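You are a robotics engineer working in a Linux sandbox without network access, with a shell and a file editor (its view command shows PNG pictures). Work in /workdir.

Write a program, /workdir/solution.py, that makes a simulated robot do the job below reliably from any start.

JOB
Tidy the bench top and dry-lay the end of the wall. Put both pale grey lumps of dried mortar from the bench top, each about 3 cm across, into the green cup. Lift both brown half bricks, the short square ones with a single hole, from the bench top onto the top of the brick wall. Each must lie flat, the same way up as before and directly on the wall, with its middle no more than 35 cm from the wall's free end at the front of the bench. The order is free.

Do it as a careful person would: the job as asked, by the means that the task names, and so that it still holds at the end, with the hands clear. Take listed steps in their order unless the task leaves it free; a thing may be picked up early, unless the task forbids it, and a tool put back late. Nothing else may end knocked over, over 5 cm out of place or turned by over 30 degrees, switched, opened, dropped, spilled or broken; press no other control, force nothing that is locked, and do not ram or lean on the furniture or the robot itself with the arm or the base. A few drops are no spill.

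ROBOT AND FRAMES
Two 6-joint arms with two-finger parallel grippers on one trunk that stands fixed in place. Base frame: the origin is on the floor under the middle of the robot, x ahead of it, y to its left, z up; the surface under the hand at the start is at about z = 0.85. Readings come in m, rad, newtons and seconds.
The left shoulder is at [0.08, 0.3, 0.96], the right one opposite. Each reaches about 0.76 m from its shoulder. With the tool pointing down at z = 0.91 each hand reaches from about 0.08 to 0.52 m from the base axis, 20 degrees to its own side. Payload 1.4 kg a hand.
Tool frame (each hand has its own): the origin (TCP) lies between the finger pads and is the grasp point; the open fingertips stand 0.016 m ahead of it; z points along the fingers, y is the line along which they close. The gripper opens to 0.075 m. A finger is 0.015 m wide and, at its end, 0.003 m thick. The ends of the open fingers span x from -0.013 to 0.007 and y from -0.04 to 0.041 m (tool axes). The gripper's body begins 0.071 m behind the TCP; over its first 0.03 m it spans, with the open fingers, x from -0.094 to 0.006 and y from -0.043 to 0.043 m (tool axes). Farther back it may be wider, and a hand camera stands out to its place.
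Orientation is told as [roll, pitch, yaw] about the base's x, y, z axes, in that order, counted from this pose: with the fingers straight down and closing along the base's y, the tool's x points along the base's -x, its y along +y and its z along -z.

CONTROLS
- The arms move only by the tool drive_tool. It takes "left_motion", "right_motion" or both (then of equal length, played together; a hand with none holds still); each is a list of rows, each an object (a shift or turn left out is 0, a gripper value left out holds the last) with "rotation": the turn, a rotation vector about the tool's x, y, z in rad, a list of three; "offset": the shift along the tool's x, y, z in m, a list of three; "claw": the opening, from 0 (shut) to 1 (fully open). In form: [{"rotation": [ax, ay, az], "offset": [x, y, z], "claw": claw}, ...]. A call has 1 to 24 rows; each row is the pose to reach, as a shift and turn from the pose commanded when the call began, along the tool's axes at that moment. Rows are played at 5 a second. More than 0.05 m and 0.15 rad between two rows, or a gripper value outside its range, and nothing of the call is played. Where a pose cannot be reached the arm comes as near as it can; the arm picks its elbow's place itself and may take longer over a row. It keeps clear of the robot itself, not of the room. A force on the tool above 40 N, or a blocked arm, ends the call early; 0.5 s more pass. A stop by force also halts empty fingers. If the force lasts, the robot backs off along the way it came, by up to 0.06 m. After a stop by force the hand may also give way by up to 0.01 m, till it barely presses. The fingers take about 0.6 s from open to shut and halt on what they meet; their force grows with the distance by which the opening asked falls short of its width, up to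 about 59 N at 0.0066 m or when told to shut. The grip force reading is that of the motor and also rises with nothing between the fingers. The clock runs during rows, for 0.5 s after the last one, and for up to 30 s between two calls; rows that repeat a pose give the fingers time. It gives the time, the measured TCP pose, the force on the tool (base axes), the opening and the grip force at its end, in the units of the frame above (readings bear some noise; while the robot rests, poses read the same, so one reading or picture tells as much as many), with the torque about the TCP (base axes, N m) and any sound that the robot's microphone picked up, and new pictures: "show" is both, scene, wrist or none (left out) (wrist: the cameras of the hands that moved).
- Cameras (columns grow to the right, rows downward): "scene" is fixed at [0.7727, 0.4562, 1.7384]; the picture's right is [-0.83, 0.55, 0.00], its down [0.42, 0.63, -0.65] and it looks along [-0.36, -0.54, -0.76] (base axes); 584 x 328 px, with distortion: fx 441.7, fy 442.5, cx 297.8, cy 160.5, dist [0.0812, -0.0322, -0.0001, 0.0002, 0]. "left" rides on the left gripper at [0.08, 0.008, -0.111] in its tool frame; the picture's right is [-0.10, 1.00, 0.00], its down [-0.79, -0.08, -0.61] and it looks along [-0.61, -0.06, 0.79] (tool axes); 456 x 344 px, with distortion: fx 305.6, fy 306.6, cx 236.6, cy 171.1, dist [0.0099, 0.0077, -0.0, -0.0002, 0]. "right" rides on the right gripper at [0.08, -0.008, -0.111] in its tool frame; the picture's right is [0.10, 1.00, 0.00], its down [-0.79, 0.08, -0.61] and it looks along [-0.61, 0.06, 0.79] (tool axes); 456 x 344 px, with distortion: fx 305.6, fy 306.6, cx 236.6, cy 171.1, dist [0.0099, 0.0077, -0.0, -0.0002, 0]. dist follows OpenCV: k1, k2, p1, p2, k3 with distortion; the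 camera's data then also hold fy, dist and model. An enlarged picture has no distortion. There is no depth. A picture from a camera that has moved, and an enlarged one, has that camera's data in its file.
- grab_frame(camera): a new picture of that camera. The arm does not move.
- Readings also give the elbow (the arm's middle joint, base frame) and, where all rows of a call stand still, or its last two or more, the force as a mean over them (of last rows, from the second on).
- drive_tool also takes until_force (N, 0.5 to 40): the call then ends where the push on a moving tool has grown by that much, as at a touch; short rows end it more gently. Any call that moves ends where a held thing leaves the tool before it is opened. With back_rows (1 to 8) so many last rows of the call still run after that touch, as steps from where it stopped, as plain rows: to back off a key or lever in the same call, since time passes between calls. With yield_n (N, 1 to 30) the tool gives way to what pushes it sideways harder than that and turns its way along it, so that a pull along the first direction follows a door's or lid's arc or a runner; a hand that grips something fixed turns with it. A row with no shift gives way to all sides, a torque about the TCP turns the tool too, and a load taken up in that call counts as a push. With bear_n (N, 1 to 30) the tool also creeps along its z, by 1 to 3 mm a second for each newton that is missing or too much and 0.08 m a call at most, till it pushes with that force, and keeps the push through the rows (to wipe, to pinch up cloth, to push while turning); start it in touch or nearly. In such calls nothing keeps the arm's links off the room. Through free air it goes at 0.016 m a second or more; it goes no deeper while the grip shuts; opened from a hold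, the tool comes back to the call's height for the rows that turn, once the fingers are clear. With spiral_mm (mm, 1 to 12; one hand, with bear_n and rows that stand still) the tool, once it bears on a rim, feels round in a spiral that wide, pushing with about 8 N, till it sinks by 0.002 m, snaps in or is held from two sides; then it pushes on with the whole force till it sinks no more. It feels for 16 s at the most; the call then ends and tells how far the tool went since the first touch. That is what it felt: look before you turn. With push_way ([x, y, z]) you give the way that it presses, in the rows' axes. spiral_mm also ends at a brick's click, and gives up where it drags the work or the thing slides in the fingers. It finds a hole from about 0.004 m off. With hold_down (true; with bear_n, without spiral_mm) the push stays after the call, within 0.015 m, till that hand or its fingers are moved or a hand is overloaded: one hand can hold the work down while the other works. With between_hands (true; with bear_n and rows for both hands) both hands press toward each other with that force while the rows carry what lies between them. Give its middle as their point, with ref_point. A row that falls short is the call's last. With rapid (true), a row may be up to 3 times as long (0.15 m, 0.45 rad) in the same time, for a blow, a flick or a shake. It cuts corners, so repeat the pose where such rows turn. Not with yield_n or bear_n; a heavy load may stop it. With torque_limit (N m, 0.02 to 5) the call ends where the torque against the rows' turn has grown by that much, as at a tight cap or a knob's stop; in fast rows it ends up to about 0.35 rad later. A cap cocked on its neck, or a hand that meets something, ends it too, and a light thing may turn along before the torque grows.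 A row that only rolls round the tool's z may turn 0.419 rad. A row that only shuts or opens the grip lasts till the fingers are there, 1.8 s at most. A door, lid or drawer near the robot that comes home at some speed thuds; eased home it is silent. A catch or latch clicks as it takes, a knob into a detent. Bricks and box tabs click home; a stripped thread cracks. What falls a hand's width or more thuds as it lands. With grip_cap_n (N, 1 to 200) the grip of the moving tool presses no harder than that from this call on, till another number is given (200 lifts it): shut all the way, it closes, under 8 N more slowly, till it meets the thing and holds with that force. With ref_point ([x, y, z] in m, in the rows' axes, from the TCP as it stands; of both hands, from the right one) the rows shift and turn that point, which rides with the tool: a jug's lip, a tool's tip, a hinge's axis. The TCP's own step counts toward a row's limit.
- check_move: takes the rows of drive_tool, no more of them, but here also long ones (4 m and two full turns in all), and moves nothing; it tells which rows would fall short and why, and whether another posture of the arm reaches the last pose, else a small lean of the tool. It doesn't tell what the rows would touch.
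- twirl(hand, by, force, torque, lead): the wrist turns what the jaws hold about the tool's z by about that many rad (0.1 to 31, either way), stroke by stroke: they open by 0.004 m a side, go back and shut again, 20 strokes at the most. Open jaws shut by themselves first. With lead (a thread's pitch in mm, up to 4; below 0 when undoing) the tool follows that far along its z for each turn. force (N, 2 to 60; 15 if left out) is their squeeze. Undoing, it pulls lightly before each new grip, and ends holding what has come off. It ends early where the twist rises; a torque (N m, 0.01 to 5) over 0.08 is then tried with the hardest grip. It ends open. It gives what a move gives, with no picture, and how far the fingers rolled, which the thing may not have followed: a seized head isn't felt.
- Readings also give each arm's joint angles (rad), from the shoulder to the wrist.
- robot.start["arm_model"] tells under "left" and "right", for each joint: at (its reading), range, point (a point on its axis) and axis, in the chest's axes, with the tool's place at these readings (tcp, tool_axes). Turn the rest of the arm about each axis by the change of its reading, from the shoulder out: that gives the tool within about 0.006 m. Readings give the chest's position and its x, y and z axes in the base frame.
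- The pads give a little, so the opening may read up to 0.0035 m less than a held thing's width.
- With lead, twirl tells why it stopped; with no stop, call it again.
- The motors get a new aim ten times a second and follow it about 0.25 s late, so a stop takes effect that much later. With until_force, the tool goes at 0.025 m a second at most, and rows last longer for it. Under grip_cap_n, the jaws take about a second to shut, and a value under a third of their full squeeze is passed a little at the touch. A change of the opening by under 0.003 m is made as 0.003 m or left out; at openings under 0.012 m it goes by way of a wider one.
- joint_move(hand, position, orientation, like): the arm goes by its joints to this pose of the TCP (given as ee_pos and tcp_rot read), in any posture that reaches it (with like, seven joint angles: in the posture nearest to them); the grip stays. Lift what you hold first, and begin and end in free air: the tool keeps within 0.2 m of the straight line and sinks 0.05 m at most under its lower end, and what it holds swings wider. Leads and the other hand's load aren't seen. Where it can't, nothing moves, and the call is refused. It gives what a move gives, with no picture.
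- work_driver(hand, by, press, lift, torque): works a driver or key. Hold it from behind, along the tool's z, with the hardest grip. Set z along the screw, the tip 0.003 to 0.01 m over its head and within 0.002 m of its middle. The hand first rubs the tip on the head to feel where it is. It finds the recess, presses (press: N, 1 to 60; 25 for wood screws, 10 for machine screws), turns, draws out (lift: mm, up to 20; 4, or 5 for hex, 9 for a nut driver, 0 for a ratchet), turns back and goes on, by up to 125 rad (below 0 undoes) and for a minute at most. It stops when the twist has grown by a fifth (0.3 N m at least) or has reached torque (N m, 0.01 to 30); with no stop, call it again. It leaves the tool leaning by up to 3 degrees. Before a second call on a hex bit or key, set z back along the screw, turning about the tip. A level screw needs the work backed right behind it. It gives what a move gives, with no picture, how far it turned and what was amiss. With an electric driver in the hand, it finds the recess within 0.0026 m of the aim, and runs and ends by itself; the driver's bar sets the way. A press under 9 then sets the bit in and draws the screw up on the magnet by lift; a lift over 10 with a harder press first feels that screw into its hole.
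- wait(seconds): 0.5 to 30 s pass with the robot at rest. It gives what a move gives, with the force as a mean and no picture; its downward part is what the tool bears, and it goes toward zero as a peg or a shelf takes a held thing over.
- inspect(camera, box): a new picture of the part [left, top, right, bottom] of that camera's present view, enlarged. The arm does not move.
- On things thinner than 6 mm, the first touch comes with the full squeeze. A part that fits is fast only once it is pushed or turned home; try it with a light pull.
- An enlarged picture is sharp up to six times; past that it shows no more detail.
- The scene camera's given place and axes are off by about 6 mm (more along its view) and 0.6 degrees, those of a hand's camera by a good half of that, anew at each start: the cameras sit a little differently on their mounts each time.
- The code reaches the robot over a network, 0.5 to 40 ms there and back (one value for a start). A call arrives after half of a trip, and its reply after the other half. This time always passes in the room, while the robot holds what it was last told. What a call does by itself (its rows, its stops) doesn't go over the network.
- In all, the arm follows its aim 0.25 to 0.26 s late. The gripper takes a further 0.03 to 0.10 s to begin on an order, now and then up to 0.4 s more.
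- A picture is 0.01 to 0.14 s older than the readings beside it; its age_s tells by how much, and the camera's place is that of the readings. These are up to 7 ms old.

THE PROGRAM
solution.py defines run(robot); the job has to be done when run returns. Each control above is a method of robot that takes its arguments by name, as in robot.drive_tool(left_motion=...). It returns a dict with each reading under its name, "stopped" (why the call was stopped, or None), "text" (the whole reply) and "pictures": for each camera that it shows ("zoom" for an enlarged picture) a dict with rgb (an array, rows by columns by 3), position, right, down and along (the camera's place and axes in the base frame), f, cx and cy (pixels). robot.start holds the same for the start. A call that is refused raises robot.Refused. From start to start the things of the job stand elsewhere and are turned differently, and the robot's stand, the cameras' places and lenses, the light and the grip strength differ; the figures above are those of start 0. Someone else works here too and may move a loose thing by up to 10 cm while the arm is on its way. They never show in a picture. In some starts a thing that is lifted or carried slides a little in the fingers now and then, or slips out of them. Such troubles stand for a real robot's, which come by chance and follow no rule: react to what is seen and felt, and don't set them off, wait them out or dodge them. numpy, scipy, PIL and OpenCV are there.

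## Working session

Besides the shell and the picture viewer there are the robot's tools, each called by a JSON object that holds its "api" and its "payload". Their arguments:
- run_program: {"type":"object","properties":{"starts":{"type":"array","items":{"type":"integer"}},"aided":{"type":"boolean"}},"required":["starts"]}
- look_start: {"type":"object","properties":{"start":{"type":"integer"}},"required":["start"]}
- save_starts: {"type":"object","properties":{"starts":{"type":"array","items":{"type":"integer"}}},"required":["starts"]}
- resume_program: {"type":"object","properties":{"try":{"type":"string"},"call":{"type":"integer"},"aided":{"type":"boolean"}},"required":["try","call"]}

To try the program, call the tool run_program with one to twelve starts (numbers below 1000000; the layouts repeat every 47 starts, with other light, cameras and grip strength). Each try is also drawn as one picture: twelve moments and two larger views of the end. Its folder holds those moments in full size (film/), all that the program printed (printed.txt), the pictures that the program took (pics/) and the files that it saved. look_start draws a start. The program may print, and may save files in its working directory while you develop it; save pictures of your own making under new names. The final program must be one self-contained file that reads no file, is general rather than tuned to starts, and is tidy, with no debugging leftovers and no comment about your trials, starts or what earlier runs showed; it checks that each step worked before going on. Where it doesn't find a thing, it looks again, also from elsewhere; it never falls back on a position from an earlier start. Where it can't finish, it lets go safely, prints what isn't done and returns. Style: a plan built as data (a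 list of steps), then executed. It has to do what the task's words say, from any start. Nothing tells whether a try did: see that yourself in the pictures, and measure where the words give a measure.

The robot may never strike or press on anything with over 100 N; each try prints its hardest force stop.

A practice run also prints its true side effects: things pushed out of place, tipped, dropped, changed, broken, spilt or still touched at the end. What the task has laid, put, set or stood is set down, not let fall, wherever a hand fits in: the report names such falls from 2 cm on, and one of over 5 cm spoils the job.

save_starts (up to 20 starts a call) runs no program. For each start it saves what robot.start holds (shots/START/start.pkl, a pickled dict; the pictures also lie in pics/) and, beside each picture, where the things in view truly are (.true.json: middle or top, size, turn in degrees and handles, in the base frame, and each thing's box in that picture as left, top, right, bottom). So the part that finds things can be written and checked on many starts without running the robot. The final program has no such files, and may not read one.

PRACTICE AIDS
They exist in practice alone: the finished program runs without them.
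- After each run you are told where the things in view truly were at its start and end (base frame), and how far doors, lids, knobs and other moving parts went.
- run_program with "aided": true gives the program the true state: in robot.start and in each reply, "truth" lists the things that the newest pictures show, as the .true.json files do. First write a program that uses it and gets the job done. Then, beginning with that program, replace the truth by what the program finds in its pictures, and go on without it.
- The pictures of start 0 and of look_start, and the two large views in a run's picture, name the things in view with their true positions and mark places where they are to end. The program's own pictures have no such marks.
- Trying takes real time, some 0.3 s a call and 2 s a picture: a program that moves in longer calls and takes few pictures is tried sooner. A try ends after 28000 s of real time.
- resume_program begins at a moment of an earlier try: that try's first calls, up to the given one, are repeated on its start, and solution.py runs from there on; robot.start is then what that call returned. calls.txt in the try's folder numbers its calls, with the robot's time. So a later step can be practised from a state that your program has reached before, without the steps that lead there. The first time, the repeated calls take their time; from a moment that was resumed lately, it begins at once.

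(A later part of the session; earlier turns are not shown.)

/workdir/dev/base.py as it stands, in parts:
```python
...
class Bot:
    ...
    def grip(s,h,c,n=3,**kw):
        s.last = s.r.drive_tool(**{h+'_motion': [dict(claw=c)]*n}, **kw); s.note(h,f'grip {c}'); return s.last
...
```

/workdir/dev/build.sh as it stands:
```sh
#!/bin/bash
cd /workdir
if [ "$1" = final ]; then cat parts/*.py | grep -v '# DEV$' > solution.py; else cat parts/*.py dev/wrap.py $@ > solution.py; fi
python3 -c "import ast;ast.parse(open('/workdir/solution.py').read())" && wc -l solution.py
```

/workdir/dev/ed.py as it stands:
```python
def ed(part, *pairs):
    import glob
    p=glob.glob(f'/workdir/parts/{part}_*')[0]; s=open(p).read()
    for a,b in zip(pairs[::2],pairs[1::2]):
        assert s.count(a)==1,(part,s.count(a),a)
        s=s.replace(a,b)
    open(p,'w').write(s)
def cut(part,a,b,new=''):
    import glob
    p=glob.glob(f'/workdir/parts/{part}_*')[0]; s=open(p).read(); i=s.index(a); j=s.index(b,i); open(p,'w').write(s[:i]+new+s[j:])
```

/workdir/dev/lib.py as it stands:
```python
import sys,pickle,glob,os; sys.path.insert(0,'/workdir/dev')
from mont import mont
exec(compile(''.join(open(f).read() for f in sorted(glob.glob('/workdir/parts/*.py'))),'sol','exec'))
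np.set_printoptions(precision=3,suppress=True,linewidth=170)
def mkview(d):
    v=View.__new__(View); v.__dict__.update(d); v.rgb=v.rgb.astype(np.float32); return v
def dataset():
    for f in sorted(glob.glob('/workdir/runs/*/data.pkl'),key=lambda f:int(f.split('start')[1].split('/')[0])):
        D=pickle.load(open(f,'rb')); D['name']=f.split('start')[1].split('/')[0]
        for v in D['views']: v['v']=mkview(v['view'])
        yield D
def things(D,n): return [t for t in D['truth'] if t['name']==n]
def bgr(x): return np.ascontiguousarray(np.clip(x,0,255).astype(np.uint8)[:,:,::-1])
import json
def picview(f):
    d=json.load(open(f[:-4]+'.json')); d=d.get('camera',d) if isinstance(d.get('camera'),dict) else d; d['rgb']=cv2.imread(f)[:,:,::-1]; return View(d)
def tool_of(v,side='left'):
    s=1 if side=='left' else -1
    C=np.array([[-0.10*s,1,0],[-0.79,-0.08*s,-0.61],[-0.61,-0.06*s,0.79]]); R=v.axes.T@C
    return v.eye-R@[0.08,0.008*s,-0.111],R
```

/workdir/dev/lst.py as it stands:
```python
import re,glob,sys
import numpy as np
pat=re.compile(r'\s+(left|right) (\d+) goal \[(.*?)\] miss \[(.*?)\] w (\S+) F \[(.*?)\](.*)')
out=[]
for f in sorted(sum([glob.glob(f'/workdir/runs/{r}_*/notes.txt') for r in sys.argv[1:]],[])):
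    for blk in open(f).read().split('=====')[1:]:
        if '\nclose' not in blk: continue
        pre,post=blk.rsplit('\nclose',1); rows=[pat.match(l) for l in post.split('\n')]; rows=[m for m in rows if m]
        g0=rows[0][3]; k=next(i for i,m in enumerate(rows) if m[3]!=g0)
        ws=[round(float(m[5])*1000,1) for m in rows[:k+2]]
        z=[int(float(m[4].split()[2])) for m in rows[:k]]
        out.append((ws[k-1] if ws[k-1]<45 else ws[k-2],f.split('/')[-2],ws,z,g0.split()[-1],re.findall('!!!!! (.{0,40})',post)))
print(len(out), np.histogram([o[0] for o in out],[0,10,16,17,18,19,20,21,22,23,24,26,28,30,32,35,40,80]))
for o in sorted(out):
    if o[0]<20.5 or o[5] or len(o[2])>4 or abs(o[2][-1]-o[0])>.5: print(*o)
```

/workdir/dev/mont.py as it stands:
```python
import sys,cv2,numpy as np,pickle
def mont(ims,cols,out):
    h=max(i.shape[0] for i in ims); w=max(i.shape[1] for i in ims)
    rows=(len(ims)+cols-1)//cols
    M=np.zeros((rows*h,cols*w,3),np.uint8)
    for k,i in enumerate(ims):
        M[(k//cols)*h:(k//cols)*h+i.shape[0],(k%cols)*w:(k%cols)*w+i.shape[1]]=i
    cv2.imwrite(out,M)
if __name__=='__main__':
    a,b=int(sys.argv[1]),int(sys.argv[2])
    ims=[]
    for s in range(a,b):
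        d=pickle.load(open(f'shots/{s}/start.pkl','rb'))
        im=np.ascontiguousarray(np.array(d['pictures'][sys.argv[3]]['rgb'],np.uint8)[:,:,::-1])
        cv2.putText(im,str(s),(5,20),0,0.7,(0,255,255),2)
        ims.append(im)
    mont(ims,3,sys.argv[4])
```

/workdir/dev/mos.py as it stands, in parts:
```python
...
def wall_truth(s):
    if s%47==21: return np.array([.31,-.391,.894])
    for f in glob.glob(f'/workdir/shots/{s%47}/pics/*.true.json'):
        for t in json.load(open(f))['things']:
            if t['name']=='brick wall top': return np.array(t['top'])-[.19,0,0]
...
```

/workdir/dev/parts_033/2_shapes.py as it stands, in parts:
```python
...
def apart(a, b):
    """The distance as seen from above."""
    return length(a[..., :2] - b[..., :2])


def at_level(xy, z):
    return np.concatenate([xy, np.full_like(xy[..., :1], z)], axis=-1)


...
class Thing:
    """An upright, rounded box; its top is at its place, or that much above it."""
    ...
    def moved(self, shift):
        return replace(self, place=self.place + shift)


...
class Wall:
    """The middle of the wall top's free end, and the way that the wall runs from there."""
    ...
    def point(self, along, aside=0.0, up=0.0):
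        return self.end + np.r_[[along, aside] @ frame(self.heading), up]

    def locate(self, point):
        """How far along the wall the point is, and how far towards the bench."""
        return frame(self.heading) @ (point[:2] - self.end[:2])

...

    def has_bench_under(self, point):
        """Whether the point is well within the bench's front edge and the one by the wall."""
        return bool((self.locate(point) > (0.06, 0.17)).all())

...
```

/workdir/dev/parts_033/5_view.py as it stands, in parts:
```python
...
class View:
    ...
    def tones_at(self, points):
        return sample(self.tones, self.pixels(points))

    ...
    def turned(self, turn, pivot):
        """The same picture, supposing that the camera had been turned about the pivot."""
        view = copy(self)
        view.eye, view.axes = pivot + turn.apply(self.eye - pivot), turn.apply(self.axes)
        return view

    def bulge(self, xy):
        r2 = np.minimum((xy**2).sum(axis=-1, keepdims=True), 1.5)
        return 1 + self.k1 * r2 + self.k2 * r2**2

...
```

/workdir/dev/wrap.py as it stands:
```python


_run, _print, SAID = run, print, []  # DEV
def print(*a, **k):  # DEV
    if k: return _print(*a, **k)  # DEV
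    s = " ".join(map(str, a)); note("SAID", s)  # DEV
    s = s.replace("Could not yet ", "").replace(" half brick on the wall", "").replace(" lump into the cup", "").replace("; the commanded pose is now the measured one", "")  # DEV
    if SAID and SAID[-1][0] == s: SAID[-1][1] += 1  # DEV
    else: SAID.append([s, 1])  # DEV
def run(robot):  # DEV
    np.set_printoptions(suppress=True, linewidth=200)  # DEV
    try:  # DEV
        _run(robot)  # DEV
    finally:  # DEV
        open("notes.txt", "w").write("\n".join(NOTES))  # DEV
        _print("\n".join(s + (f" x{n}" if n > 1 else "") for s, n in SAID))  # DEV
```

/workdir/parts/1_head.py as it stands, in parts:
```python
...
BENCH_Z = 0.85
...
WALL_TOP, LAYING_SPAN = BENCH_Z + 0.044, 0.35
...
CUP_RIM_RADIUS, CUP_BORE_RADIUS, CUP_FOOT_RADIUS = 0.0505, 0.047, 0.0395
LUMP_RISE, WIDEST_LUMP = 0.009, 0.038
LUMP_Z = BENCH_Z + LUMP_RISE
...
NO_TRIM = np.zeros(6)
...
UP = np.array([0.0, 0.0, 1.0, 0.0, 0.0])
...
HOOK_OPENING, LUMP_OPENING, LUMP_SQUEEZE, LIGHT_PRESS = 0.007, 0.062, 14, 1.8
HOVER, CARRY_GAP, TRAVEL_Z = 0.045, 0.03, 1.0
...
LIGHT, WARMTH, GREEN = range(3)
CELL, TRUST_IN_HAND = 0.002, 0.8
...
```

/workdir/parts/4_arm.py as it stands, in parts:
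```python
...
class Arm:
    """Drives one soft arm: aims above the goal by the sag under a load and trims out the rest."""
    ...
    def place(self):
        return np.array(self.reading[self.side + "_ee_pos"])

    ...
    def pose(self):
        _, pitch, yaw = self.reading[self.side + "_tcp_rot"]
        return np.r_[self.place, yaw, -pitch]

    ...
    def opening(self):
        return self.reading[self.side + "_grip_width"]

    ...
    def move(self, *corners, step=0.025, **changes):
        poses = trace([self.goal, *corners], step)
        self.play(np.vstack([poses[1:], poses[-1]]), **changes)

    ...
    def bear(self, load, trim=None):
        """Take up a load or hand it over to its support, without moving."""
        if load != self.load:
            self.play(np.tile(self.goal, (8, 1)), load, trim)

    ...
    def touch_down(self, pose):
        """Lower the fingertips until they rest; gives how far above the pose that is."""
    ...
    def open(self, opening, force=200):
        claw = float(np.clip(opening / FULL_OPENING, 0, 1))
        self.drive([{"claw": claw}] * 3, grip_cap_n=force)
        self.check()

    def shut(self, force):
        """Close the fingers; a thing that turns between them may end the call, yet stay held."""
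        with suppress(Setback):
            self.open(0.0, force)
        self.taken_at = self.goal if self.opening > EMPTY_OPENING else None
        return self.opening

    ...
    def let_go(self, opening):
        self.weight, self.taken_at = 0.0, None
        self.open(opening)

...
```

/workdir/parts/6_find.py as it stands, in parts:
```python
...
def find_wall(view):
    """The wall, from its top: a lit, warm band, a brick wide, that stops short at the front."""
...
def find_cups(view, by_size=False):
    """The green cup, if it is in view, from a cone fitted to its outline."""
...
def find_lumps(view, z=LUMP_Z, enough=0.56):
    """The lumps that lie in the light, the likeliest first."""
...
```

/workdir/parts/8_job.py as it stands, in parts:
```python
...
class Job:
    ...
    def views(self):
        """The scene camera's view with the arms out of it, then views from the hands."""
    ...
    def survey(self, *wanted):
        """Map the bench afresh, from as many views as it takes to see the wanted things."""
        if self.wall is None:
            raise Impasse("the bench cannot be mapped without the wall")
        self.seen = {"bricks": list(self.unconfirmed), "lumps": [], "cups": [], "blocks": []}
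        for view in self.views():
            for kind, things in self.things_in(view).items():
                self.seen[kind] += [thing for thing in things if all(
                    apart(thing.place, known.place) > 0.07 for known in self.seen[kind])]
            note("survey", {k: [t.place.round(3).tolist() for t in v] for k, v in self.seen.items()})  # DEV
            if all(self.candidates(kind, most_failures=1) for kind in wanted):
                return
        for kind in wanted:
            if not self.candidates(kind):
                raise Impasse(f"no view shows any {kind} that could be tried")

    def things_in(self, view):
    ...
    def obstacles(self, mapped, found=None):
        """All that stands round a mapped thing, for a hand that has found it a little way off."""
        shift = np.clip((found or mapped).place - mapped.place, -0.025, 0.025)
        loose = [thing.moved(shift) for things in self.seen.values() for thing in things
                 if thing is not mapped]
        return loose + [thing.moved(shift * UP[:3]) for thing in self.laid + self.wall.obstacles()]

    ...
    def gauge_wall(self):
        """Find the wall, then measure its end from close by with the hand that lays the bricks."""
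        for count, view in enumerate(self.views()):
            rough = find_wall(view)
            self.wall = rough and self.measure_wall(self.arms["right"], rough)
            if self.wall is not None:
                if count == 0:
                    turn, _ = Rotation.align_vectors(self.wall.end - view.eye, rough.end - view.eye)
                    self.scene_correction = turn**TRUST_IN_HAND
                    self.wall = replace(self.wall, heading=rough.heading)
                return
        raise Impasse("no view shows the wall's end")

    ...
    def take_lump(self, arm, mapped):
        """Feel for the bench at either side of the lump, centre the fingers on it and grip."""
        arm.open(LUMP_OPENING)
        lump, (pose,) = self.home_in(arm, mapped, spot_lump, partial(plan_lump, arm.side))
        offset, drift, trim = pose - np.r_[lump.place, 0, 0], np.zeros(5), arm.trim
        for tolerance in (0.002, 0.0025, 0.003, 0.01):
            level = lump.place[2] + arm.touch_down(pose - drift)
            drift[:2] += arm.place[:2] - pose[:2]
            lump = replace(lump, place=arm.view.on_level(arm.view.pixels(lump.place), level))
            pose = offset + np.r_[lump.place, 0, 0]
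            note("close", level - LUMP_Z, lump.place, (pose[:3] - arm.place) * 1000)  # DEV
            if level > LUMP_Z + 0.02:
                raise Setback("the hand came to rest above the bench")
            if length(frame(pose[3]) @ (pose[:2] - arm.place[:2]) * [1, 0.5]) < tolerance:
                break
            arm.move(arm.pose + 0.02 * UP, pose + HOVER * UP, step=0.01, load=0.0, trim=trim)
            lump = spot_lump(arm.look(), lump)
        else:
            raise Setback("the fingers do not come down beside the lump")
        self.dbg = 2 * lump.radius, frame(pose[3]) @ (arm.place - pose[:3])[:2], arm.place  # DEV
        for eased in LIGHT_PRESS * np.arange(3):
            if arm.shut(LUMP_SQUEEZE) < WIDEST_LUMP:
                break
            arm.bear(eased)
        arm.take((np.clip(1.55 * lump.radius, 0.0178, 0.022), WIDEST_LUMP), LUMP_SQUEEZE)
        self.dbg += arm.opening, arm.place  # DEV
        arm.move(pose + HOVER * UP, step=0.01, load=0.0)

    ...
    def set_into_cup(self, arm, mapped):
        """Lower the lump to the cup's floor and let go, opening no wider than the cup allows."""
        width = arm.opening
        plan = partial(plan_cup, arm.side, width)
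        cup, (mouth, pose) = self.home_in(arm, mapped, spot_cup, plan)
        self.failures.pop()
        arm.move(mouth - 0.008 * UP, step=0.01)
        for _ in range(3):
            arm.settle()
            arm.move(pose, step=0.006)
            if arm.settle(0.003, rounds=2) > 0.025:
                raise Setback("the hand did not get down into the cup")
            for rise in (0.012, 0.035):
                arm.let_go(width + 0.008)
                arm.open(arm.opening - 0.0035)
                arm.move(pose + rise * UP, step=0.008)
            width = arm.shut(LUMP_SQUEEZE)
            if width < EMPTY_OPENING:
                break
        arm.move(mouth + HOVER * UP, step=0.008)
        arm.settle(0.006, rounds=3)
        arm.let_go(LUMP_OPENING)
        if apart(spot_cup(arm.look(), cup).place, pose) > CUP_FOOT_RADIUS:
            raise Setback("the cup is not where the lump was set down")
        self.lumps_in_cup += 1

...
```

View /workdir/runs/038_start158/film.png

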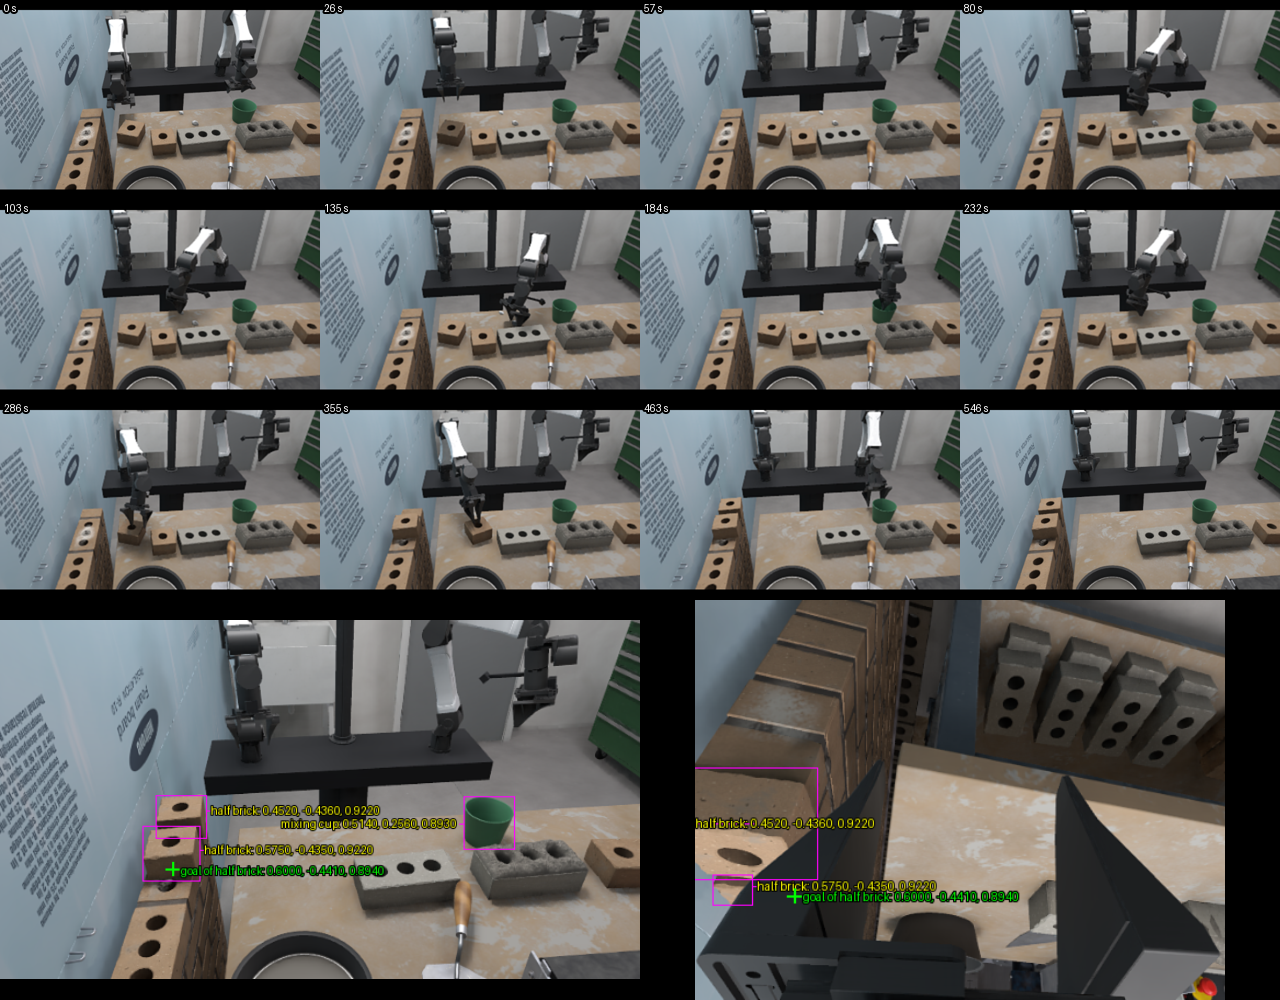

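```bash
cd /workdir && grep -B12 "row 24 (left" runs/038_start158/notes.txt | head -14| cut -c1-150; grep -B6 "closed to 16" runs/038_start158/notes.txt | head -7 | cut -c1-150; python3 dev/lst.py 038; cat dev/exp_grip3.py
```

```text
    left 2 goal [ 0.4382 -0.0128  0.8571 -1.6905  0.3   ] miss [-1. -1. 10. 11. -0.] w 0.0618 F [6.1, -4.3, 7.6]  
    left 2 goal [ 0.4382 -0.0128  0.8516 -1.6905  0.3   ] miss [-1. -1. 15. 11.  2.] w 0.0618 F [5.2, -3.9, 8.5]  
    left 8 goal [ 0.4374 -0.0138  0.8665 -1.679   0.302 ] miss [-0.  1.  0. -2.  0.] w 0.062 F [-8.8, 7.6, -0.8]  
close -0.0004 [ 0.4381 -0.0127  0.8586] [0.7974 0.2483 0.    ]
    left 3 goal [ 0.4374 -0.0138  0.8665 -1.679   0.302 ] miss [-0.  1.  0. -1. -5.] w 0.0546 F [-3.6, 2.2, 0.9]  
    left 8 goal [ 0.4374 -0.0138  0.8665 -1.679   0.302 ] miss [-0.  1.  1. -2. -7.] w 0.054 F [3.6, -2.8, 1.8]  
    left 3 goal [ 0.4374 -0.0138  0.8665 -1.679   0.302 ] miss [-0.  1.  1. -2. -7.] w 0.0534 F [2.6, -2.0, 2.0]  
    left 8 goal [ 0.4374 -0.0138  0.8665 -1.679   0.302 ] miss [-1.  1.  1.  2. -9.] w 0.051 F [-1.7, 1.0, -2.8]  
    left 3 goal [ 0.4374 -0.0138  0.8665 -1.679   0.302 ] miss [ -1.   1.   1.   2. -10.] w 0.0509 F [-2.5, 1.9, -1.7]  
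    left 8 goal [ 0.4374 -0.0138  0.8665 -1.679   0.302 ] miss [ 1. -3.  4.  0. 14.] w 0.0264 F [8.0, -7.1, -0.6]  
    left 3 goal [ 0.4374 -0.0138  0.8665 -1.679   0.302 ] miss [ 3. -5.  8. -3. 17.] w 0.018 F [9.0, -6.5, -0.1]  
    left 6 goal [ 0.4381 -0.0131  0.9117 -1.6905  0.3   ] miss [-1. -2.  2. -5.  4.] w 0.018 F [2.7, -2.9, 0.6]  
    left 24 goal [ 0.4657  0.2579  1.     -0.153   0.1575] miss [-0. -2.  2. -4.  7.] w 0.0 F [-0.6, 0.2, -1.2] stopped in row 24 (left hand): the hel
SAID Could not yet put the other lump into the cup: stopped in row 24 (left hand): the held thing left the tool; the commanded pose is now the measure
    left 3 goal [ 0.4371 -0.0133  0.8662 -1.688   0.304 ] miss [ 0.  1.  1.  4. -7.] w 0.0542 F [-5.6, 4.5, -1.7]  
    left 8 goal [ 0.4371 -0.0133  0.8662 -1.688   0.304 ] miss [-0.  1.  1.  4. -9.] w 0.0532 F [-3.4, 2.0, -3.2]  
    left 3 goal [ 0.4371 -0.0133  0.8662 -1.688   0.304 ] miss [-0.  1.  1.  4. -9.] w 0.053 F [-4.3, 2.3, -2.6]  
    left 8 goal [ 0.4371 -0.0133  0.8662 -1.688   0.304 ] miss [ 3. -4.  8. -2. 17.] w 0.0286 F [-4.1, 3.1, -1.4]  
    left 3 goal [ 0.4371 -0.0133  0.8662 -1.688   0.304 ] miss [ 3. -4.  9. -2. 17.] w 0.0163 F [6.4, -5.3, 0.0]  
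    left 3 goal [ 0.4371 -0.0133  0.8662 -1.688   0.304 ] miss [ 3. -5.  8. -2. 16.] w 0.0533 F [-1.5, 1.4, -0.9]  
SAID Could not yet put one lump into the cup: the fingers closed to 16 mm, which is no proper hold
32 (array([0, 0, 1, 0, 6, 3, 2, 2, 0, 4, 8, 2, 0, 0, 0, 0, 4]), array([ 0, 10, 16, 17, 18, 19, 20, 21, 22, 23, 24, 26, 28, 30, 32, 35, 40,
       80]))
16.3 038_start158 [54.7, 54.2, 54.2, 53.2, 53.0, 28.6, 16.3, 53.3, 53.3, 53.3] [0, 1, 1, 1, 1, 8, 9, 8] 0.304 ['the fingers closed to 16 mm, which is no']
18.0 038_start147 [18.0, 18.0, 53.0, 53.0, 53.0] [0, 0, 1] 0.311 ['the fingers closed to 18 mm, which is no']
18.0 038_start158 [54.6, 54.0, 53.4, 51.0, 50.9, 26.4, 18.0, 18.0, 0.0] [0, 1, 1, 1, 1, 4, 8] 0.302 ['stopped in row 24 (left hand): the held ']
18.2 038_start158 [18.2, 18.2, 18.2, 18.2] [1, 1] 0.763 []
18.4 038_start115 [18.4, 18.4, 18.4, 18.4] [0, 0] 0.307 []
18.4 038_start161 [18.4, 18.4, 18.4, 18.4] [0, 0] 0.555 []
18.5 038_start147 [18.5, 18.5, 18.5, 18.2] [0, 0] 0.307 []
19.3 038_start159 [19.3, 19.3, 19.3, 19.3] [0, 0] 0.364 []
19.5 038_start153 [19.5, 19.5, 19.5, 19.5] [-1, -1] 0.564 []
19.8 038_start160 [19.8, 19.8, 19.2, 19.2] [0, 0] 0.307 []
20.0 038_start162 [20.0, 20.0, 20.0, 19.9] [0, 0] 0.313 []
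21.3 038_start156 [21.3, 21.3, 19.8, 19.8] [1, 1] 0.707 []
23.6 038_start153 [23.6, 23.6, 0.9, 0.9] [-5, -5] 0.464 ['stopped in row 3 (left hand): the held t']
24.0 038_start155 [24.0, 24.0, 24.0, 23.4] [1, 1] 0.309 []
24.2 038_start158 [24.2, 24.2, 24.1, 23.2] [0, 0] 0.473 []
61.1 038_start153 [61.4, 61.1, 61.1] [-3] 0.45 ['the fingertips did not meet the bench']
61.4 038_start153 [61.4, 61.4] [1] 0.2525 ['the hand came to rest above the bench']
61.4 038_start153 [61.4, 61.4, 61.4] [-19] 0.5 ['the fingers do not come down beside the ']
61.4 038_start153 [61.4, 61.4, 61.4] [-17] 0.5 ['the fingers do not come down beside the ']
def _run(robot):
    global plan_lump, lookout_pose, LUMP_SQUEEZE, LIGHT_PRESS
    T=robot.start['truth']; job=Job(robot); L=job.arms['left']; L.park(); job.arms['right'].park()
    T=robot.grab_frame(camera='scene')['truth']
    job.obstacles=lambda *a:[]; job.failures_at=lambda t:1
    rng=np.random.default_rng(SEED+int(robot.start['left_ee_pos'][0]*1e4)+int(robot.start['right_ee_pos'][1]*-1e4))
    OB=[half_brick(np.r_[t['centre'][:2],BRICK_TOP],np.radians(t['yaw'])) for t in T if t['name']=='half brick']+[Thing(np.r_[t['centre'][:2],0.935],radius=CUP_RIM_RADIUS) for t in T if t['name']=='mixing cup']+[Thing(np.r_[t['centre'][:2],0.85+t['size'][2]],np.radians(t['yaw']),(t['size'][0]/2,t['size'][1]/2)) for t in T if 'block' in t['name']]
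    import pickle; OUT=[]
    for size in (0.027,0.034):
      t=[t for t in T if t['name']=='mortar dropping' and t['size'][0]==size]
      if not t: continue
      t=t[0]; home=np.r_[t['centre'][:2],LUMP_Z]; home[0]=max(home[0],0.39)
      def truth(): return [u for u in robot.grab_frame(camera='left')['truth'] if u['name']=='mortar dropping' and u['size'][0]==size][0]
      for k in range(COUNTS[size>0.03]):
        lump=Thing(np.r_[t['centre'][:2],LUMP_Z],radius=0.017); az=bearing(home-SHOULDER['left'])
        for _ in range(200):
            lean=rng.choice(LEANS); h=az+rng.uniform(-0.8,0.8); fw=rng.choice(FW); LUMP_SQUEEZE=float(rng.choice(FORCES)); LIGHT_PRESS=float(rng.choice(PRESS))
            mk=lambda l:finger_poses(l.place+np.r_[fw*unit(h),0],0.009,h,np.array([lean]))
            if all(workable('left',mk(x))[0] and clearance(mk(x),hand_points(LUMP_OPENING),OB)[0]>0.015 for x in (lump,Thing(home))): break
        else: break
        plan_lump=lambda side,l,o,f=None:Choice(0,mk(l)); lookout_pose=lambda *a:mk(lump)[0]+HOVER*UP
        r=dict(size=size,lean=lean,h=h,fw=fw,F=LUMP_SQUEEZE,press=LIGHT_PRESS,t0=t); job.dbg=None; n0=len(NOTES)
        try:
            L.open(LUMP_OPENING)
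            if k: L.move(lookout_pose(),trim=np.zeros(6))
            job.take_lump(L,lump); r['w1']=L.opening; r['stage']='lifted'; g=L.goal
            L.move(g+[0,0.01,0.01,0.1,0.12],g+[0,-0.01,0,-0.1,0],g+[0,0.01,0.01,0.1,0.12],g)
            r['w2']=L.opening; u=truth(); r['loc']=(np.array(u['centre'])-L.place)@L.axes; r['stage']='ok'
            p2=mk(Thing(home))[0]; p2[2]=L.taken_at[2]-0.006
            L.move(p2+0.02*UP,p2,step=0.015); L.let_go(LUMP_OPENING)
        except Setback as e:
            r['fail']=str(e); L.taken_at=None
        r['dbg']=job.dbg; r['landings']=sum(x.startswith('close') for x in NOTES[n0:])
        L.open(LUMP_OPENING); L.move(np.r_[L.goal[:2],0.92,L.goal[3:]],load=0.0)
        OUT.append(r)
        try: t=r['t1']=truth()
        except IndexError: break
        finally: pickle.dump(OUT,open('grip.pkl','wb'))
      L.park()
SEED=1; COUNTS=(14,12); LEANS=[0.45,0.6,0.75]; FW=[0.0015,0.003,0.0045]; FORCES=[14]; PRESS=[1.8]
```

```bash
cd /workdir/dev && python3 - <<'E'
import pickle,collections,numpy as np
for f in ('grip017.pkl','grip021.pkl','grip021b.pkl'):
    D=pickle.load(open(f,'rb')); print(f,len(D), list(D[0].keys()))
    C=collections.defaultdict(collections.Counter)
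    for r in D:
        import re
        C[(r['F'],r.get('press'))][re.sub(r'\d+ mm.*',lambda m:'lo' if int(m[0].split()[0])<30 else 'hi',re.sub(r'row \d+','row',r.get('fail','ok')))[:40]]+=1
    for k in sorted(C): print(k,dict(C[k]))
E
python3 lst.py 025 026 027 030 031 033 036 038 | awk -F'[][]' '{n=split($2,a,","); if (a[1]>38 && a[1]<60) print}'
```

```text
grip017.pkl 231 ['pic', 'hover', 'pose', 'w', 'lump', 'tri', 'g', 'tp', 's']
16.3 038_start158 [54.7, 54.2, 54.2, 53.2, 53.0, 28.6, 16.3, 53.3, 53.3, 53.3] [0, 1, 1, 1, 1, 8, 9, 8] 0.304 ['the fingers closed to 16 mm, which is no']
16.8 031_start111 [51.3, 43.2, 41.8, 17.4, 16.8, 16.8, 16.8, 0.0] [1, 2, 2, 5, 5, 5] 0.304 ['stopped in row 22 (left hand): the held ']
18.0 038_start158 [54.6, 54.0, 53.4, 51.0, 50.9, 26.4, 18.0, 18.0, 0.0] [0, 1, 1, 1, 1, 4, 8] 0.302 ['stopped in row 24 (left hand): the held ']
18.2 026_start64 [52.8, 49.9, 49.6, 33.6, 18.6, 18.2, 18.2, 18.2] [1, 1, 1, 4, 4, 4] 0.302 []Traceback (most recent call last):
  File "<stdin>", line 7, in <module>
KeyError: 'F'
```

```bash
cd /workdir/dev && python3 - <<'E'
import pickle,collections,numpy as np,glob,re
import lib,sys
C=collections.defaultdict(collections.Counter)
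for f in sorted(glob.glob('/workdir/runs/*/grip.pkl')):
    D=pickle.load(open(f,'rb'))
    for r in D:
        if 'F' not in r: continue
        C[(f.split('/')[3][:3],r['F'],r.get('press',0))][re.sub(r'\d+ mm.*',lambda m:'lo' if int(m[0].split()[0])<30 else 'hi',re.sub(r'row \d+','row',r.get('fail','ok')))[:30]]+=1
for k in sorted(C): print(k,dict(C[k]))
E
grep -B3 -A3 "w 0.0513\|w 0.0528 " ../runs/031_start111/notes.txt ../runs/026_start64/notes.txt | grep " left" | cut -c1-160 | head -14
```

```text
('021', 7.0, 1.5) {'stopped in row (left hand): th': 8, 'ok': 25, 'the fingers closed to lo': 3, 'the lump is not between the fi': 1, "the hand's camera does not sho": 1}
('021', 7.0, 4.0) {'ok': 12, 'the fingers closed to lo': 8, 'stopped in row (left hand): th': 7, "the hand's camera does not sho": 4}
('021', 12.0, 1.5) {'ok': 33, 'stopped in row (left hand): th': 3, 'the lump is not between the fi': 3, 'the fingers closed to lo': 3, "the hand's camera does not sho": 1}
('021', 12.0, 4.0) {'ok': 29, 'stopped in row (left hand): th': 9, 'the fingers closed to lo': 3, "the hand's camera does not sho": 1}
('021', 20.0, 1.5) {'stopped in row (left hand): th': 4, 'ok': 32, 'the fingers closed to lo': 5, "the hand's camera does not sho": 2, 'the lump is not between the fi': 2}
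('021', 20.0, 4.0) {'ok': 24, 'the fingers closed to lo': 2, 'the lump is not between the fi': 2, 'stopped in row (left hand): th': 4, 'the looks at it do not agree': 1, "the hand's camera does not sho": 2}
('022', 14.0, 1.8) {'ok': 140, 'stopped in row (left hand): th': 7, 'the fingers closed to lo': 6, "the hand's camera does not sho": 3}
../runs/031_start111/notes.txt-    left 2 goal [ 0.4367 -0.0132  0.8516 -1.6931  0.3   ] miss [-1. -2. 15.  0.  4.] w 0.0618 F [5.2, -3.4, 7.6]  
../runs/031_start111/notes.txt-    left 8 goal [ 0.4361 -0.0156  0.8661 -1.693   0.304 ] miss [-0.  1.  1.  2. -2.] w 0.0621 F [-6.7, 5.8, -0.6]  
../runs/031_start111/notes.txt:    left 3 goal [ 0.4361 -0.0156  0.8661 -1.693   0.304 ] miss [-1.  1.  1.  4. -6.] w 0.0513 F [0.3, -0.5, 3.1]  
../runs/031_start111/notes.txt-    left 8 goal [ 0.4361 -0.0156  0.8661 -1.693   0.304 ] miss [ -3.   2.   2.   7. -11.] w 0.0432 F [0.3, -0.9, 2.0]  
../runs/031_start111/notes.txt-    left 3 goal [ 0.4361 -0.0156  0.8661 -1.693   0.304 ] miss [ -4.   2.   2.   8. -11.] w 0.0418 F [1.9, -3.3, 3.8]  
../runs/031_start111/notes.txt-    left 8 goal [ 0.4361 -0.0156  0.8661 -1.693   0.304 ] miss [ 0. -3.  5. -7. 10.] w 0.0174 F [1.6, -1.5, 0.7]  
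../runs/026_start64/notes.txt-    left 2 goal [ 0.4365 -0.0163  0.8513 -1.6944  0.3   ] miss [-0.  0. 15. -1.  2.] w 0.0618 F [5.9, -3.9, 7.9]  
../runs/026_start64/notes.txt-    left 8 goal [ 0.4362 -0.016   0.8662 -1.695   0.302 ] miss [-0.  0.  0.  0.  0.] w 0.0621 F [-7.1, 6.9, -0.3]  
../runs/026_start64/notes.txt:    left 3 goal [ 0.4362 -0.016   0.8662 -1.695   0.302 ] miss [ 0.  1.  1.  2. -5.] w 0.0528 F [1.0, -2.2, 2.2]  
../runs/026_start64/notes.txt-    left 8 goal [ 0.4362 -0.016   0.8662 -1.695   0.302 ] miss [-1.  1.  1.  4. -7.] w 0.0499 F [0.2, -0.9, 0.9]  
../runs/026_start64/notes.txt-    left 3 goal [ 0.4362 -0.016   0.8662 -1.695   0.302 ] miss [-1.  1.  1.  4. -9.] w 0.0496 F [1.6, -0.9, 1.9]  
../runs/026_start64/notes.txt-    left 8 goal [ 0.4362 -0.016   0.8662 -1.695   0.302 ] miss [ 1. -1.  4. -1.  7.] w 0.0336 F [-4.1, 2.7, -1.3]  
```

```bash
cd /workdir && l=$(grep -n "^close" runs/038_start158/notes.txt | head -1 | cut -d: -f1); n=$(head -$l runs/038_start158/notes.txt | grep -c " goal "); grep drive_tool runs/038_start158/calls.txt | sed -n ${n}p; cat > dev/exp_stuck.py <<'E'
def _run(robot):
    arm = Arm(robot, "left")
    def log(tag):
        r = robot.grab_frame(camera="left")
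        print(tag, arm.pose.round(4), arm.opening, arm.reading["left_grasp_force"], arm.reading["left_wrist_force"], [(t.get("centre"), t.get("yaw")) for t in r["truth"] if t["name"] == "mortar dropping" and t["size"][0] < .03])
    log("start"); print(arm.reading["left_joint angles"])
    for w, f in ((0, 14), (0.036, 22), (0.036, 32), (0.036, 200), (0, 14)):
        arm.open(w, f); log((w, f))
E
dev/build.sh dev/exp_stuck.py
```

```text
71 85.5 s drive_tool
1464 solution.py
```

{"api": "resume_program", "payload": {"try": "038_start158", "call": 71, "aided": true}}

```text
start 158: the program ran to its end; ended at 106 s after 11 calls; force stops 0; side effects: none; picture: runs/039_start158/film.png
truly, at the start (base frame, m): mortar dropping middle [0.526, 0.033, 0.86], turned -118.0 degrees; mixing cup middle [0.514, 0.256, 0.893], turned 2.0 degrees; mortar dropping middle [0.438, -0.017, 0.858], turned -120.0 degrees; half brick middle [0.586, -0.257, 0.878], turned 159.0 degrees; brick wall top top [0.6, -0.441, 0.894], turned -90.0 degrees; half brick middle [0.651, -0.131, 0.878], turned 93.0 degrees; mortared block middle [0.656, 0.285, 0.887], turned -88.0 degrees; face brick middle [0.656, 0.54, 0.878], turned -94.0 degrees; concrete block middle [0.656, 0.03, 0.878], turned -87.0 degrees
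truly, at the end (base frame, m): mortar dropping middle [0.526, 0.033, 0.86], turned -118.0 degrees; mixing cup middle [0.514, 0.256, 0.893], turned 2.0 degrees; mortar dropping middle [0.438, -0.017, 0.858], turned -120.0 degrees; half brick middle [0.582, -0.255, 0.878], turned 159.0 degrees; brick wall top top [0.6, -0.441, 0.894], turned -90.0 degrees; half brick middle [0.651, -0.131, 0.878], turned 93.0 degrees; concrete block middle [0.656, 0.03, 0.878], turned -87.0 degrees; mortared block middle [0.656, 0.285, 0.887], turned -88.0 degrees
start [ 0.4374 -0.0124  0.8668 -1.686   0.304 ] 0.062 0.0 [0.9, -0.5, 2.4] [([0.438, -0.017, 0.858], -120.0)]
[0.679, 0.867, 0.0, 1.021, 1.084, 1.318, -0.986]
(0, 14) [ 0.4371 -0.0122  0.8666 -1.684   0.297 ] 0.0547 12.8 [-4.8, 3.5, -0.2] [([0.438, -0.017, 0.858], -120.0)]
(0.036, 22) [ 0.4369 -0.0119  0.8669 -1.684   0.293 ] 0.053 17.2 [-8.7, 5.9, -2.8] [([0.438, -0.017, 0.858], -120.0)]
(0.036, 32) [ 0.4356 -0.0114  0.8666 -1.686   0.283 ] 0.0505 28.0 [-6.1, 3.3, 0.1] [([0.438, -0.017, 0.858], -120.0)]
(0.036, 200) [ 0.4332 -0.0114  0.8664 -1.69    0.265 ] 0.0449 55.4 [-7.2, 2.1, 0.5] [([0.438, -0.017, 0.858], -120.0)]
(0, 14) [ 0.433  -0.0113  0.8667 -1.686   0.274 ] 0.0448 11.8 [-5.8, 1.5, 1.0] [([0.438, -0.017, 0.858], -120.0)]
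```

```bash
cd /workdir && cat > dev/exp_stuck.py <<'E'
def _run(robot):
    arm = Arm(robot, "left"); p0 = arm.pose
    arm.move(p0 + 0.04 * UP)
    for d, w in (((0, .04, 0, 0, 0), .062), ((0, .04, 0, 0, 0), .045), ((0.015, .04, 0, 0, 0), .062), ((-0.015, .05, 0, 0, 0), .062), ((0, .04, 0, 0.3, 0), .062), ((0, .04, 0, 0.6, 0), .062), ((0, .04, 0, 0, 0.15), .062), ((0, .04, 0, -0.3, 0), .062), ((0, 0, 0, 0, 0), .045)):
        p = p0 + d
        arm.move(p + HOVER * UP, load=0.0, trim=NO_TRIM); arm.open(w); arm.touch_down(p)
        a = arm.pose; arm.shut(14); print(d, w, a.round(4), arm.opening, ((arm.pose - a) * 1000).round()); arm.let_go(w)
        arm.move(arm.pose + HOVER * UP, load=0.0)
E
dev/build.sh dev/exp_stuck.py
```

```text
1464 solution.py
```

{"api": "resume_program", "payload": {"try": "038_start158", "call": 71}}

```text
start 158: the program ran to its end; ended at 258 s after 106 calls; force stops 0; side effects: none; picture: runs/040_start158/film.png
truly, at the start (base frame, m): mortar dropping middle [0.526, 0.033, 0.86], turned -118.0 degrees; mixing cup middle [0.514, 0.256, 0.893], turned 2.0 degrees; mortar dropping middle [0.438, -0.017, 0.858], turned -120.0 degrees; half brick middle [0.586, -0.257, 0.878], turned 159.0 degrees; brick wall top top [0.6, -0.441, 0.894], turned -90.0 degrees; half brick middle [0.651, -0.131, 0.878], turned 93.0 degrees; mortared block middle [0.656, 0.285, 0.887], turned -88.0 degrees; face brick middle [0.656, 0.54, 0.878], turned -94.0 degrees; concrete block middle [0.656, 0.03, 0.878], turned -87.0 degrees
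truly, at the end (base frame, m): mortar dropping middle [0.526, 0.033, 0.86], turned -118.0 degrees; mixing cup middle [0.514, 0.256, 0.893], turned 2.0 degrees; mortar dropping middle [0.43, -0.02, 0.858], turned -110.0 degrees; half brick middle [0.582, -0.255, 0.878], turned 159.0 degrees; brick wall top top [0.6, -0.441, 0.894], turned -90.0 degrees; half brick middle [0.651, -0.131, 0.878], turned 93.0 degrees; concrete block middle [0.656, 0.03, 0.878], turned -87.0 degrees; mortared block middle [0.656, 0.285, 0.887], turned -88.0 degrees
(0, 0.04, 0, 0, 0) 0.062 [ 0.4332  0.0284  0.8662 -1.681   0.293 ] 0.0503 [ 2. -1. -0. -2.  0.]
(0, 0.04, 0, 0, 0) 0.045 [ 0.4341  0.0271  0.8677 -1.683   0.298 ] 0.0 [-5.  1. -0. 12. -7.]
(0.015, 0.04, 0, 0, 0) 0.062 [ 0.4485  0.0276  0.868  -1.681   0.295 ] 0.0 [-4.  2. -1. 14. -4.]
(-0.015, 0.05, 0, 0, 0) 0.062 [ 0.419   0.0371  0.8658 -1.683   0.297 ] 0.0278 [ 4. -1.  0. -3. -2.]
(0, 0.04, 0, 0.3, 0) 0.062 [ 0.4333  0.0242  0.8663 -1.391   0.305 ] 0.0 [-5.  0.  1.  9. -8.]
(0, 0.04, 0, 0.6, 0) 0.062 [ 0.433   0.024   0.8662 -1.088   0.3   ] 0.0 [-4. -1.  1. 10. -5.]
(0, 0.04, 0, 0, 0.15) 0.062 [ 0.4343  0.0263  0.866  -1.686   0.445 ] 0.0514 [ 1.  0.  0.  4. -4.]
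(0, 0.04, 0, -0.3, 0) 0.062 [ 0.4349  0.0268  0.8667 -1.976   0.309 ] 0.0578 [ 0.  0. -0.  2. -2.]
(0, 0, 0, 0, 0) 0.045 [ 0.4345 -0.0123  0.8681 -1.684   0.3   ] 0.0182 [-3.  1. -0.  7. -3.]
```

```bash
cd /workdir/dev && python3 - <<'E'
from mos import *
out={}
for f in sorted(glob.glob('mos/*.pkl'),key=lambda f:int(f[4:-4])):
    s=int(f[4:-4])
    if s%47 in out: continue
    v=mkview(pickle.load(open(f,'rb'))); r=find_wall(v); t=wall_truth(s)
    turn,_=Rotation.align_vectors(t-v.eye,r.end-v.eye); v=v.turned(turn,v.eye)
    xs=np.arange(.2,.6,.002); ys=np.linspace(t[1]+.12,t[1]+.6,60)
    w=np.median(v.tones_at(at_level(np.stack(np.meshgrid(xs,ys),-1),BENCH_Z))[...,WARMTH],0)
    e=xs[np.argmax(np.gradient(gaussian_filter1d(w,1)))]
    L=[]
    for g in glob.glob(f'/workdir/shots/{s%47}/pics/*.true.json'):
        L+=[tuple((x.get('centre') or x.get('middle'))[:2]) for x in json.load(open(g))['things'] if x['name']=='mortar dropping']
    out[s%47]=1; print(s%47,'end %.3f edge %+.3f'%(t[0],e-t[0]),[round(x-e,3) for x,y in set(L)])
E
```

```text
0 end 0.310 edge -0.002 [np.float64(0.196), np.float64(0.144)]
1 end 0.310 edge +0.000 [np.float64(0.022), np.float64(0.134)]
2 end 0.360 edge -0.004 [np.float64(0.226), np.float64(0.168)]
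3 end 0.410 edge -0.040 [np.float64(0.055), np.float64(0.124)]
4 end 0.360 edge -0.134 [np.float64(0.183), np.float64(0.291)]
5 end 0.360 edge -0.002 [np.float64(0.171), np.float64(0.163)]
6 end 0.360 edge -0.148 [np.float64(0.176), np.float64(0.227)]
7 end 0.460 edge -0.002 [np.float64(0.193), np.float64(0.079)]
8 end 0.460 edge -0.002 [np.float64(0.082), np.float64(0.178)]
9 end 0.460 edge -0.002 [np.float64(0.143), np.float64(0.027)]
10 end 0.310 edge -0.004 [np.float64(0.106), np.float64(0.154)]
11 end 0.360 edge -0.002 [np.float64(0.06), np.float64(0.028)]
12 end 0.360 edge -0.002 [np.float64(0.195), np.float64(0.076)]
13 end 0.460 edge -0.004 [np.float64(0.059), np.float64(0.134)]
14 end 0.310 edge -0.008 [np.float64(0.077), np.float64(0.154)]
15 end 0.360 edge +0.000 [np.float64(0.085), np.float64(0.236)]
16 end 0.310 edge -0.004 [np.float64(0.201), np.float64(0.06)]
17 end 0.410 edge -0.004 [np.float64(0.12), np.float64(0.032)]
18 end 0.310 edge +0.000 [np.float64(0.135), np.float64(0.213)]
19 end 0.310 edge -0.002 [np.float64(0.184), np.float64(0.141)]
20 end 0.360 edge +0.002 [np.float64(0.089), np.float64(0.224)]
21 end 0.310 edge +0.000 [np.float64(0.073), np.float64(0.122)]
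22 end 0.310 edge -0.070 [np.float64(0.287), np.float64(0.159)]
23 end 0.360 edge -0.012 [np.float64(0.111), np.float64(0.13)]
24 end 0.460 edge -0.002 [np.float64(0.025), np.float64(0.085)]
25 end 0.460 edge -0.002 [np.float64(0.029), np.float64(0.118)]
26 end 0.460 edge +0.002 [np.float64(0.119), np.float64(0.009)]
27 end 0.310 edge +0.002 [np.float64(0.179), np.float64(0.077)]
28 end 0.360 edge -0.004 [np.float64(0.06), np.float64(0.151)]
29 end 0.310 edge -0.002 [np.float64(0.211), np.float64(0.156)]
```

```bash
cd /workdir/dev && cat > edge.py <<'E'
from mos import *
from multiprocessing import Pool
def one(f):
    s=int(f[4:-4]); v=mkview(pickle.load(open(f,'rb'))); r=find_wall(v); t=wall_truth(s)
    turn,_=Rotation.align_vectors(t-v.eye,r.end-v.eye); v=v.turned(turn**.8,v.eye); W=Wall(t,r.heading)
    L=set(tuple((x.get('centre') or x.get('middle'))[:2]) for g in glob.glob(f'/workdir/shots/{s%47}/pics/*.true.json') for x in json.load(open(g))['things'] if x['name']=='mortar dropping')
    return [(r.heading,l.place[0]-x,W.locate(l.place)[0]-(x-t[0])) for l in find_lumps(v) for x,y in L if apart(l.place,np.array([x,y]))<.04]
if __name__=='__main__':
    A=np.array(sum(Pool(2).map(one,glob.glob('mos/*.pkl')),[])); print(len(A)); print(np.percentile(A,[0,5,25,50,75,95,100],axis=0))
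E
python3 edge.py
```

```text
216
[[-0.024 -0.012 -0.012]
 [-0.013 -0.007 -0.007]
 [-0.007 -0.004 -0.004]
 [-0.002 -0.001 -0.001]
 [ 0.007  0.001  0.002]
 [ 0.016  0.006  0.005]
 [ 0.023  0.009  0.007]]
```

```bash
cd /workdir/dev && python3 - <<'E'
from ed import *
ed(1,'LUMP_RISE, WIDEST_LUMP = 0.009, 0.038','LUMP_RISE, WIDEST_LUMP = 0.009, 0.034')
ed(2,'''    def has_bench_under(self''','''    def off_bench(self):
        """What lies past the bench's front edge, which is in line with the wall's end."""
        return Thing(self.point(-0.505, up=BENCH_Z - WALL_TOP), self.heading, (0.5, 1.5))

    def has_bench_under(self''')
ed(5,'''    def bulge(self, xy):''','''    def aim_error(self, seen, actual):
        """The turn about the camera that takes a point from where it is seen to where it is."""
        return Rotation.align_vectors(actual - self.eye, seen - self.eye)[0]

    def bulge(self, xy):''')
ed(8,'''        loose = [thing.moved(shift) for things in self.seen.values() for thing in things
                 if thing is not mapped]
''','''        loose = [thing.moved(shift) for thing in sum(self.seen.values(), [self.wall.off_bench()])
                 if thing is not mapped]
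''',
'''        for eased in LIGHT_PRESS * np.arange(3):
            if arm.shut(LUMP_SQUEEZE) < WIDEST_LUMP:
                break
            arm.bear(eased)
''','''        width = arm.shut(LUMP_SQUEEZE)
        if width > WIDEST_LUMP:
            # A finger has caught on something, so come down once more with a narrower opening.
            arm.let_go(LUMP_OPENING)
            arm.move(arm.pose + 0.03 * UP, step=0.01, load=0.0, trim=trim)
            arm.open(max(width - 0.009, WIDEST_LUMP))
            arm.touch_down(pose - drift)
''',
'''                    turn, _ = Rotation.align_vectors(self.wall.end - view.eye, rough.end - view.eye)
                    self.scene_correction = turn**TRUST_IN_HAND
''','''                    self.scene_correction = view.aim_error(rough.end, self.wall.end)**TRUST_IN_HAND
''',
'''        for view in self.views():
            for kind, things in self.things_in(view).items():
                self.seen[kind] += [thing for thing in things if all(
                    apart(thing.place, known.place) > 0.07 for known in self.seen[kind])]
''','''        for view in self.views():
            if self.seen["cups"]:
                for cup in find_cups(view):
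                    view = view.turned(view.aim_error(cup.place, self.seen["cups"][0].place), view.eye)
            for kind, things in self.things_in(view).items():
                self.seen[kind] += [thing for thing in things if all(
                    apart(thing.place, known.place) > 0.07 for known in self.seen[kind])]
            del self.seen["cups"][1:]
''')
E
cd ..; dev/build.sh; cat dev/p4.py
```

```text
1470 solution.py
exec(open('/workdir/dev/p1.py').read().split("if __name__")[0])
from multiprocessing import Pool
def sim(n):
    s=n%30; rng=np.random.default_rng(n); W,B,L,C,K=world(s); laid=[]; W=replace(W,end=W.end+[rng.normal(0,.007),0,0])
    i=rng.integers(2)
    for _ in range(200):
        m=B[i].moved(np.r_[rng.uniform(.05,.1)*unit(rng.uniform(0,6.3)),0])
        if min(x.side_gap(brick_foot(m)).min() for x in [B[1-i]]+L+C+K)>0.008 and W.locate(m.place)[1]>.15 and W.locate(m.place)[0]>.04 and apart(m.place,SHOULDER['right'])<.68: B[i]=m; break
    dz=rng.normal(.003,.005); B=[b.moved([0,0,dz]) for b in B]; out=f'{n} s{s} {[b.place.round(3).tolist() for b in B]}'
    d=lambda p:'NONE' if p.route is None else f"c{p.cost:.2f} l{p.route[0,4]:.2f} s{W.locate(p.route[-1])[0]:.2f}"
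    worst=0
    for it in range(8):
        if not B: break
        ob=lambda b:[x for x in B+[y.moved([0,0,dz]) for y in L+C+K+laid+W.obstacles()] if x is not b]; plan=partial(plan_brick,W)
        done=False
        for b in sorted(B,key=lambda b:(plan(b,ob(b)).cost,b.place[0])):
            p=plan(b,ob(b)); g=plan_drag(W,b,ob(b)).route
            if g is not None and p.cost>AWKWARD and (p.cost==np.inf or plan(b.moved((g[1]-g[0])[:3]),ob(b)).cost<=p.cost-0.1):
                B.remove(b); B.append(b.moved((g[1]-g[0])[:3]*0.85)); out+=f' | DRAG'; done=True; break
            if p.cost>.5 and L: L=[]; out+=' | LUMPS'; done=True; break
            if p.route is not None:
                out+=' | '+d(p); B.remove(b); worst=max(worst,p.cost); laid.append(min(W.free_slots(laid),key=lambda q:apart(q.place,p.route[-1]))); done=True; break
        if not done: break
    return (9 if B else worst),out
if __name__=='__main__':
    O=Pool(8).map(sim,range(600)); print(np.histogram([o[0] for o in O],[0,.3,.5,1,8,10])[0])
    for o in sorted(O)[::-1][:14]: print(round(o[0],2),o[1])
```

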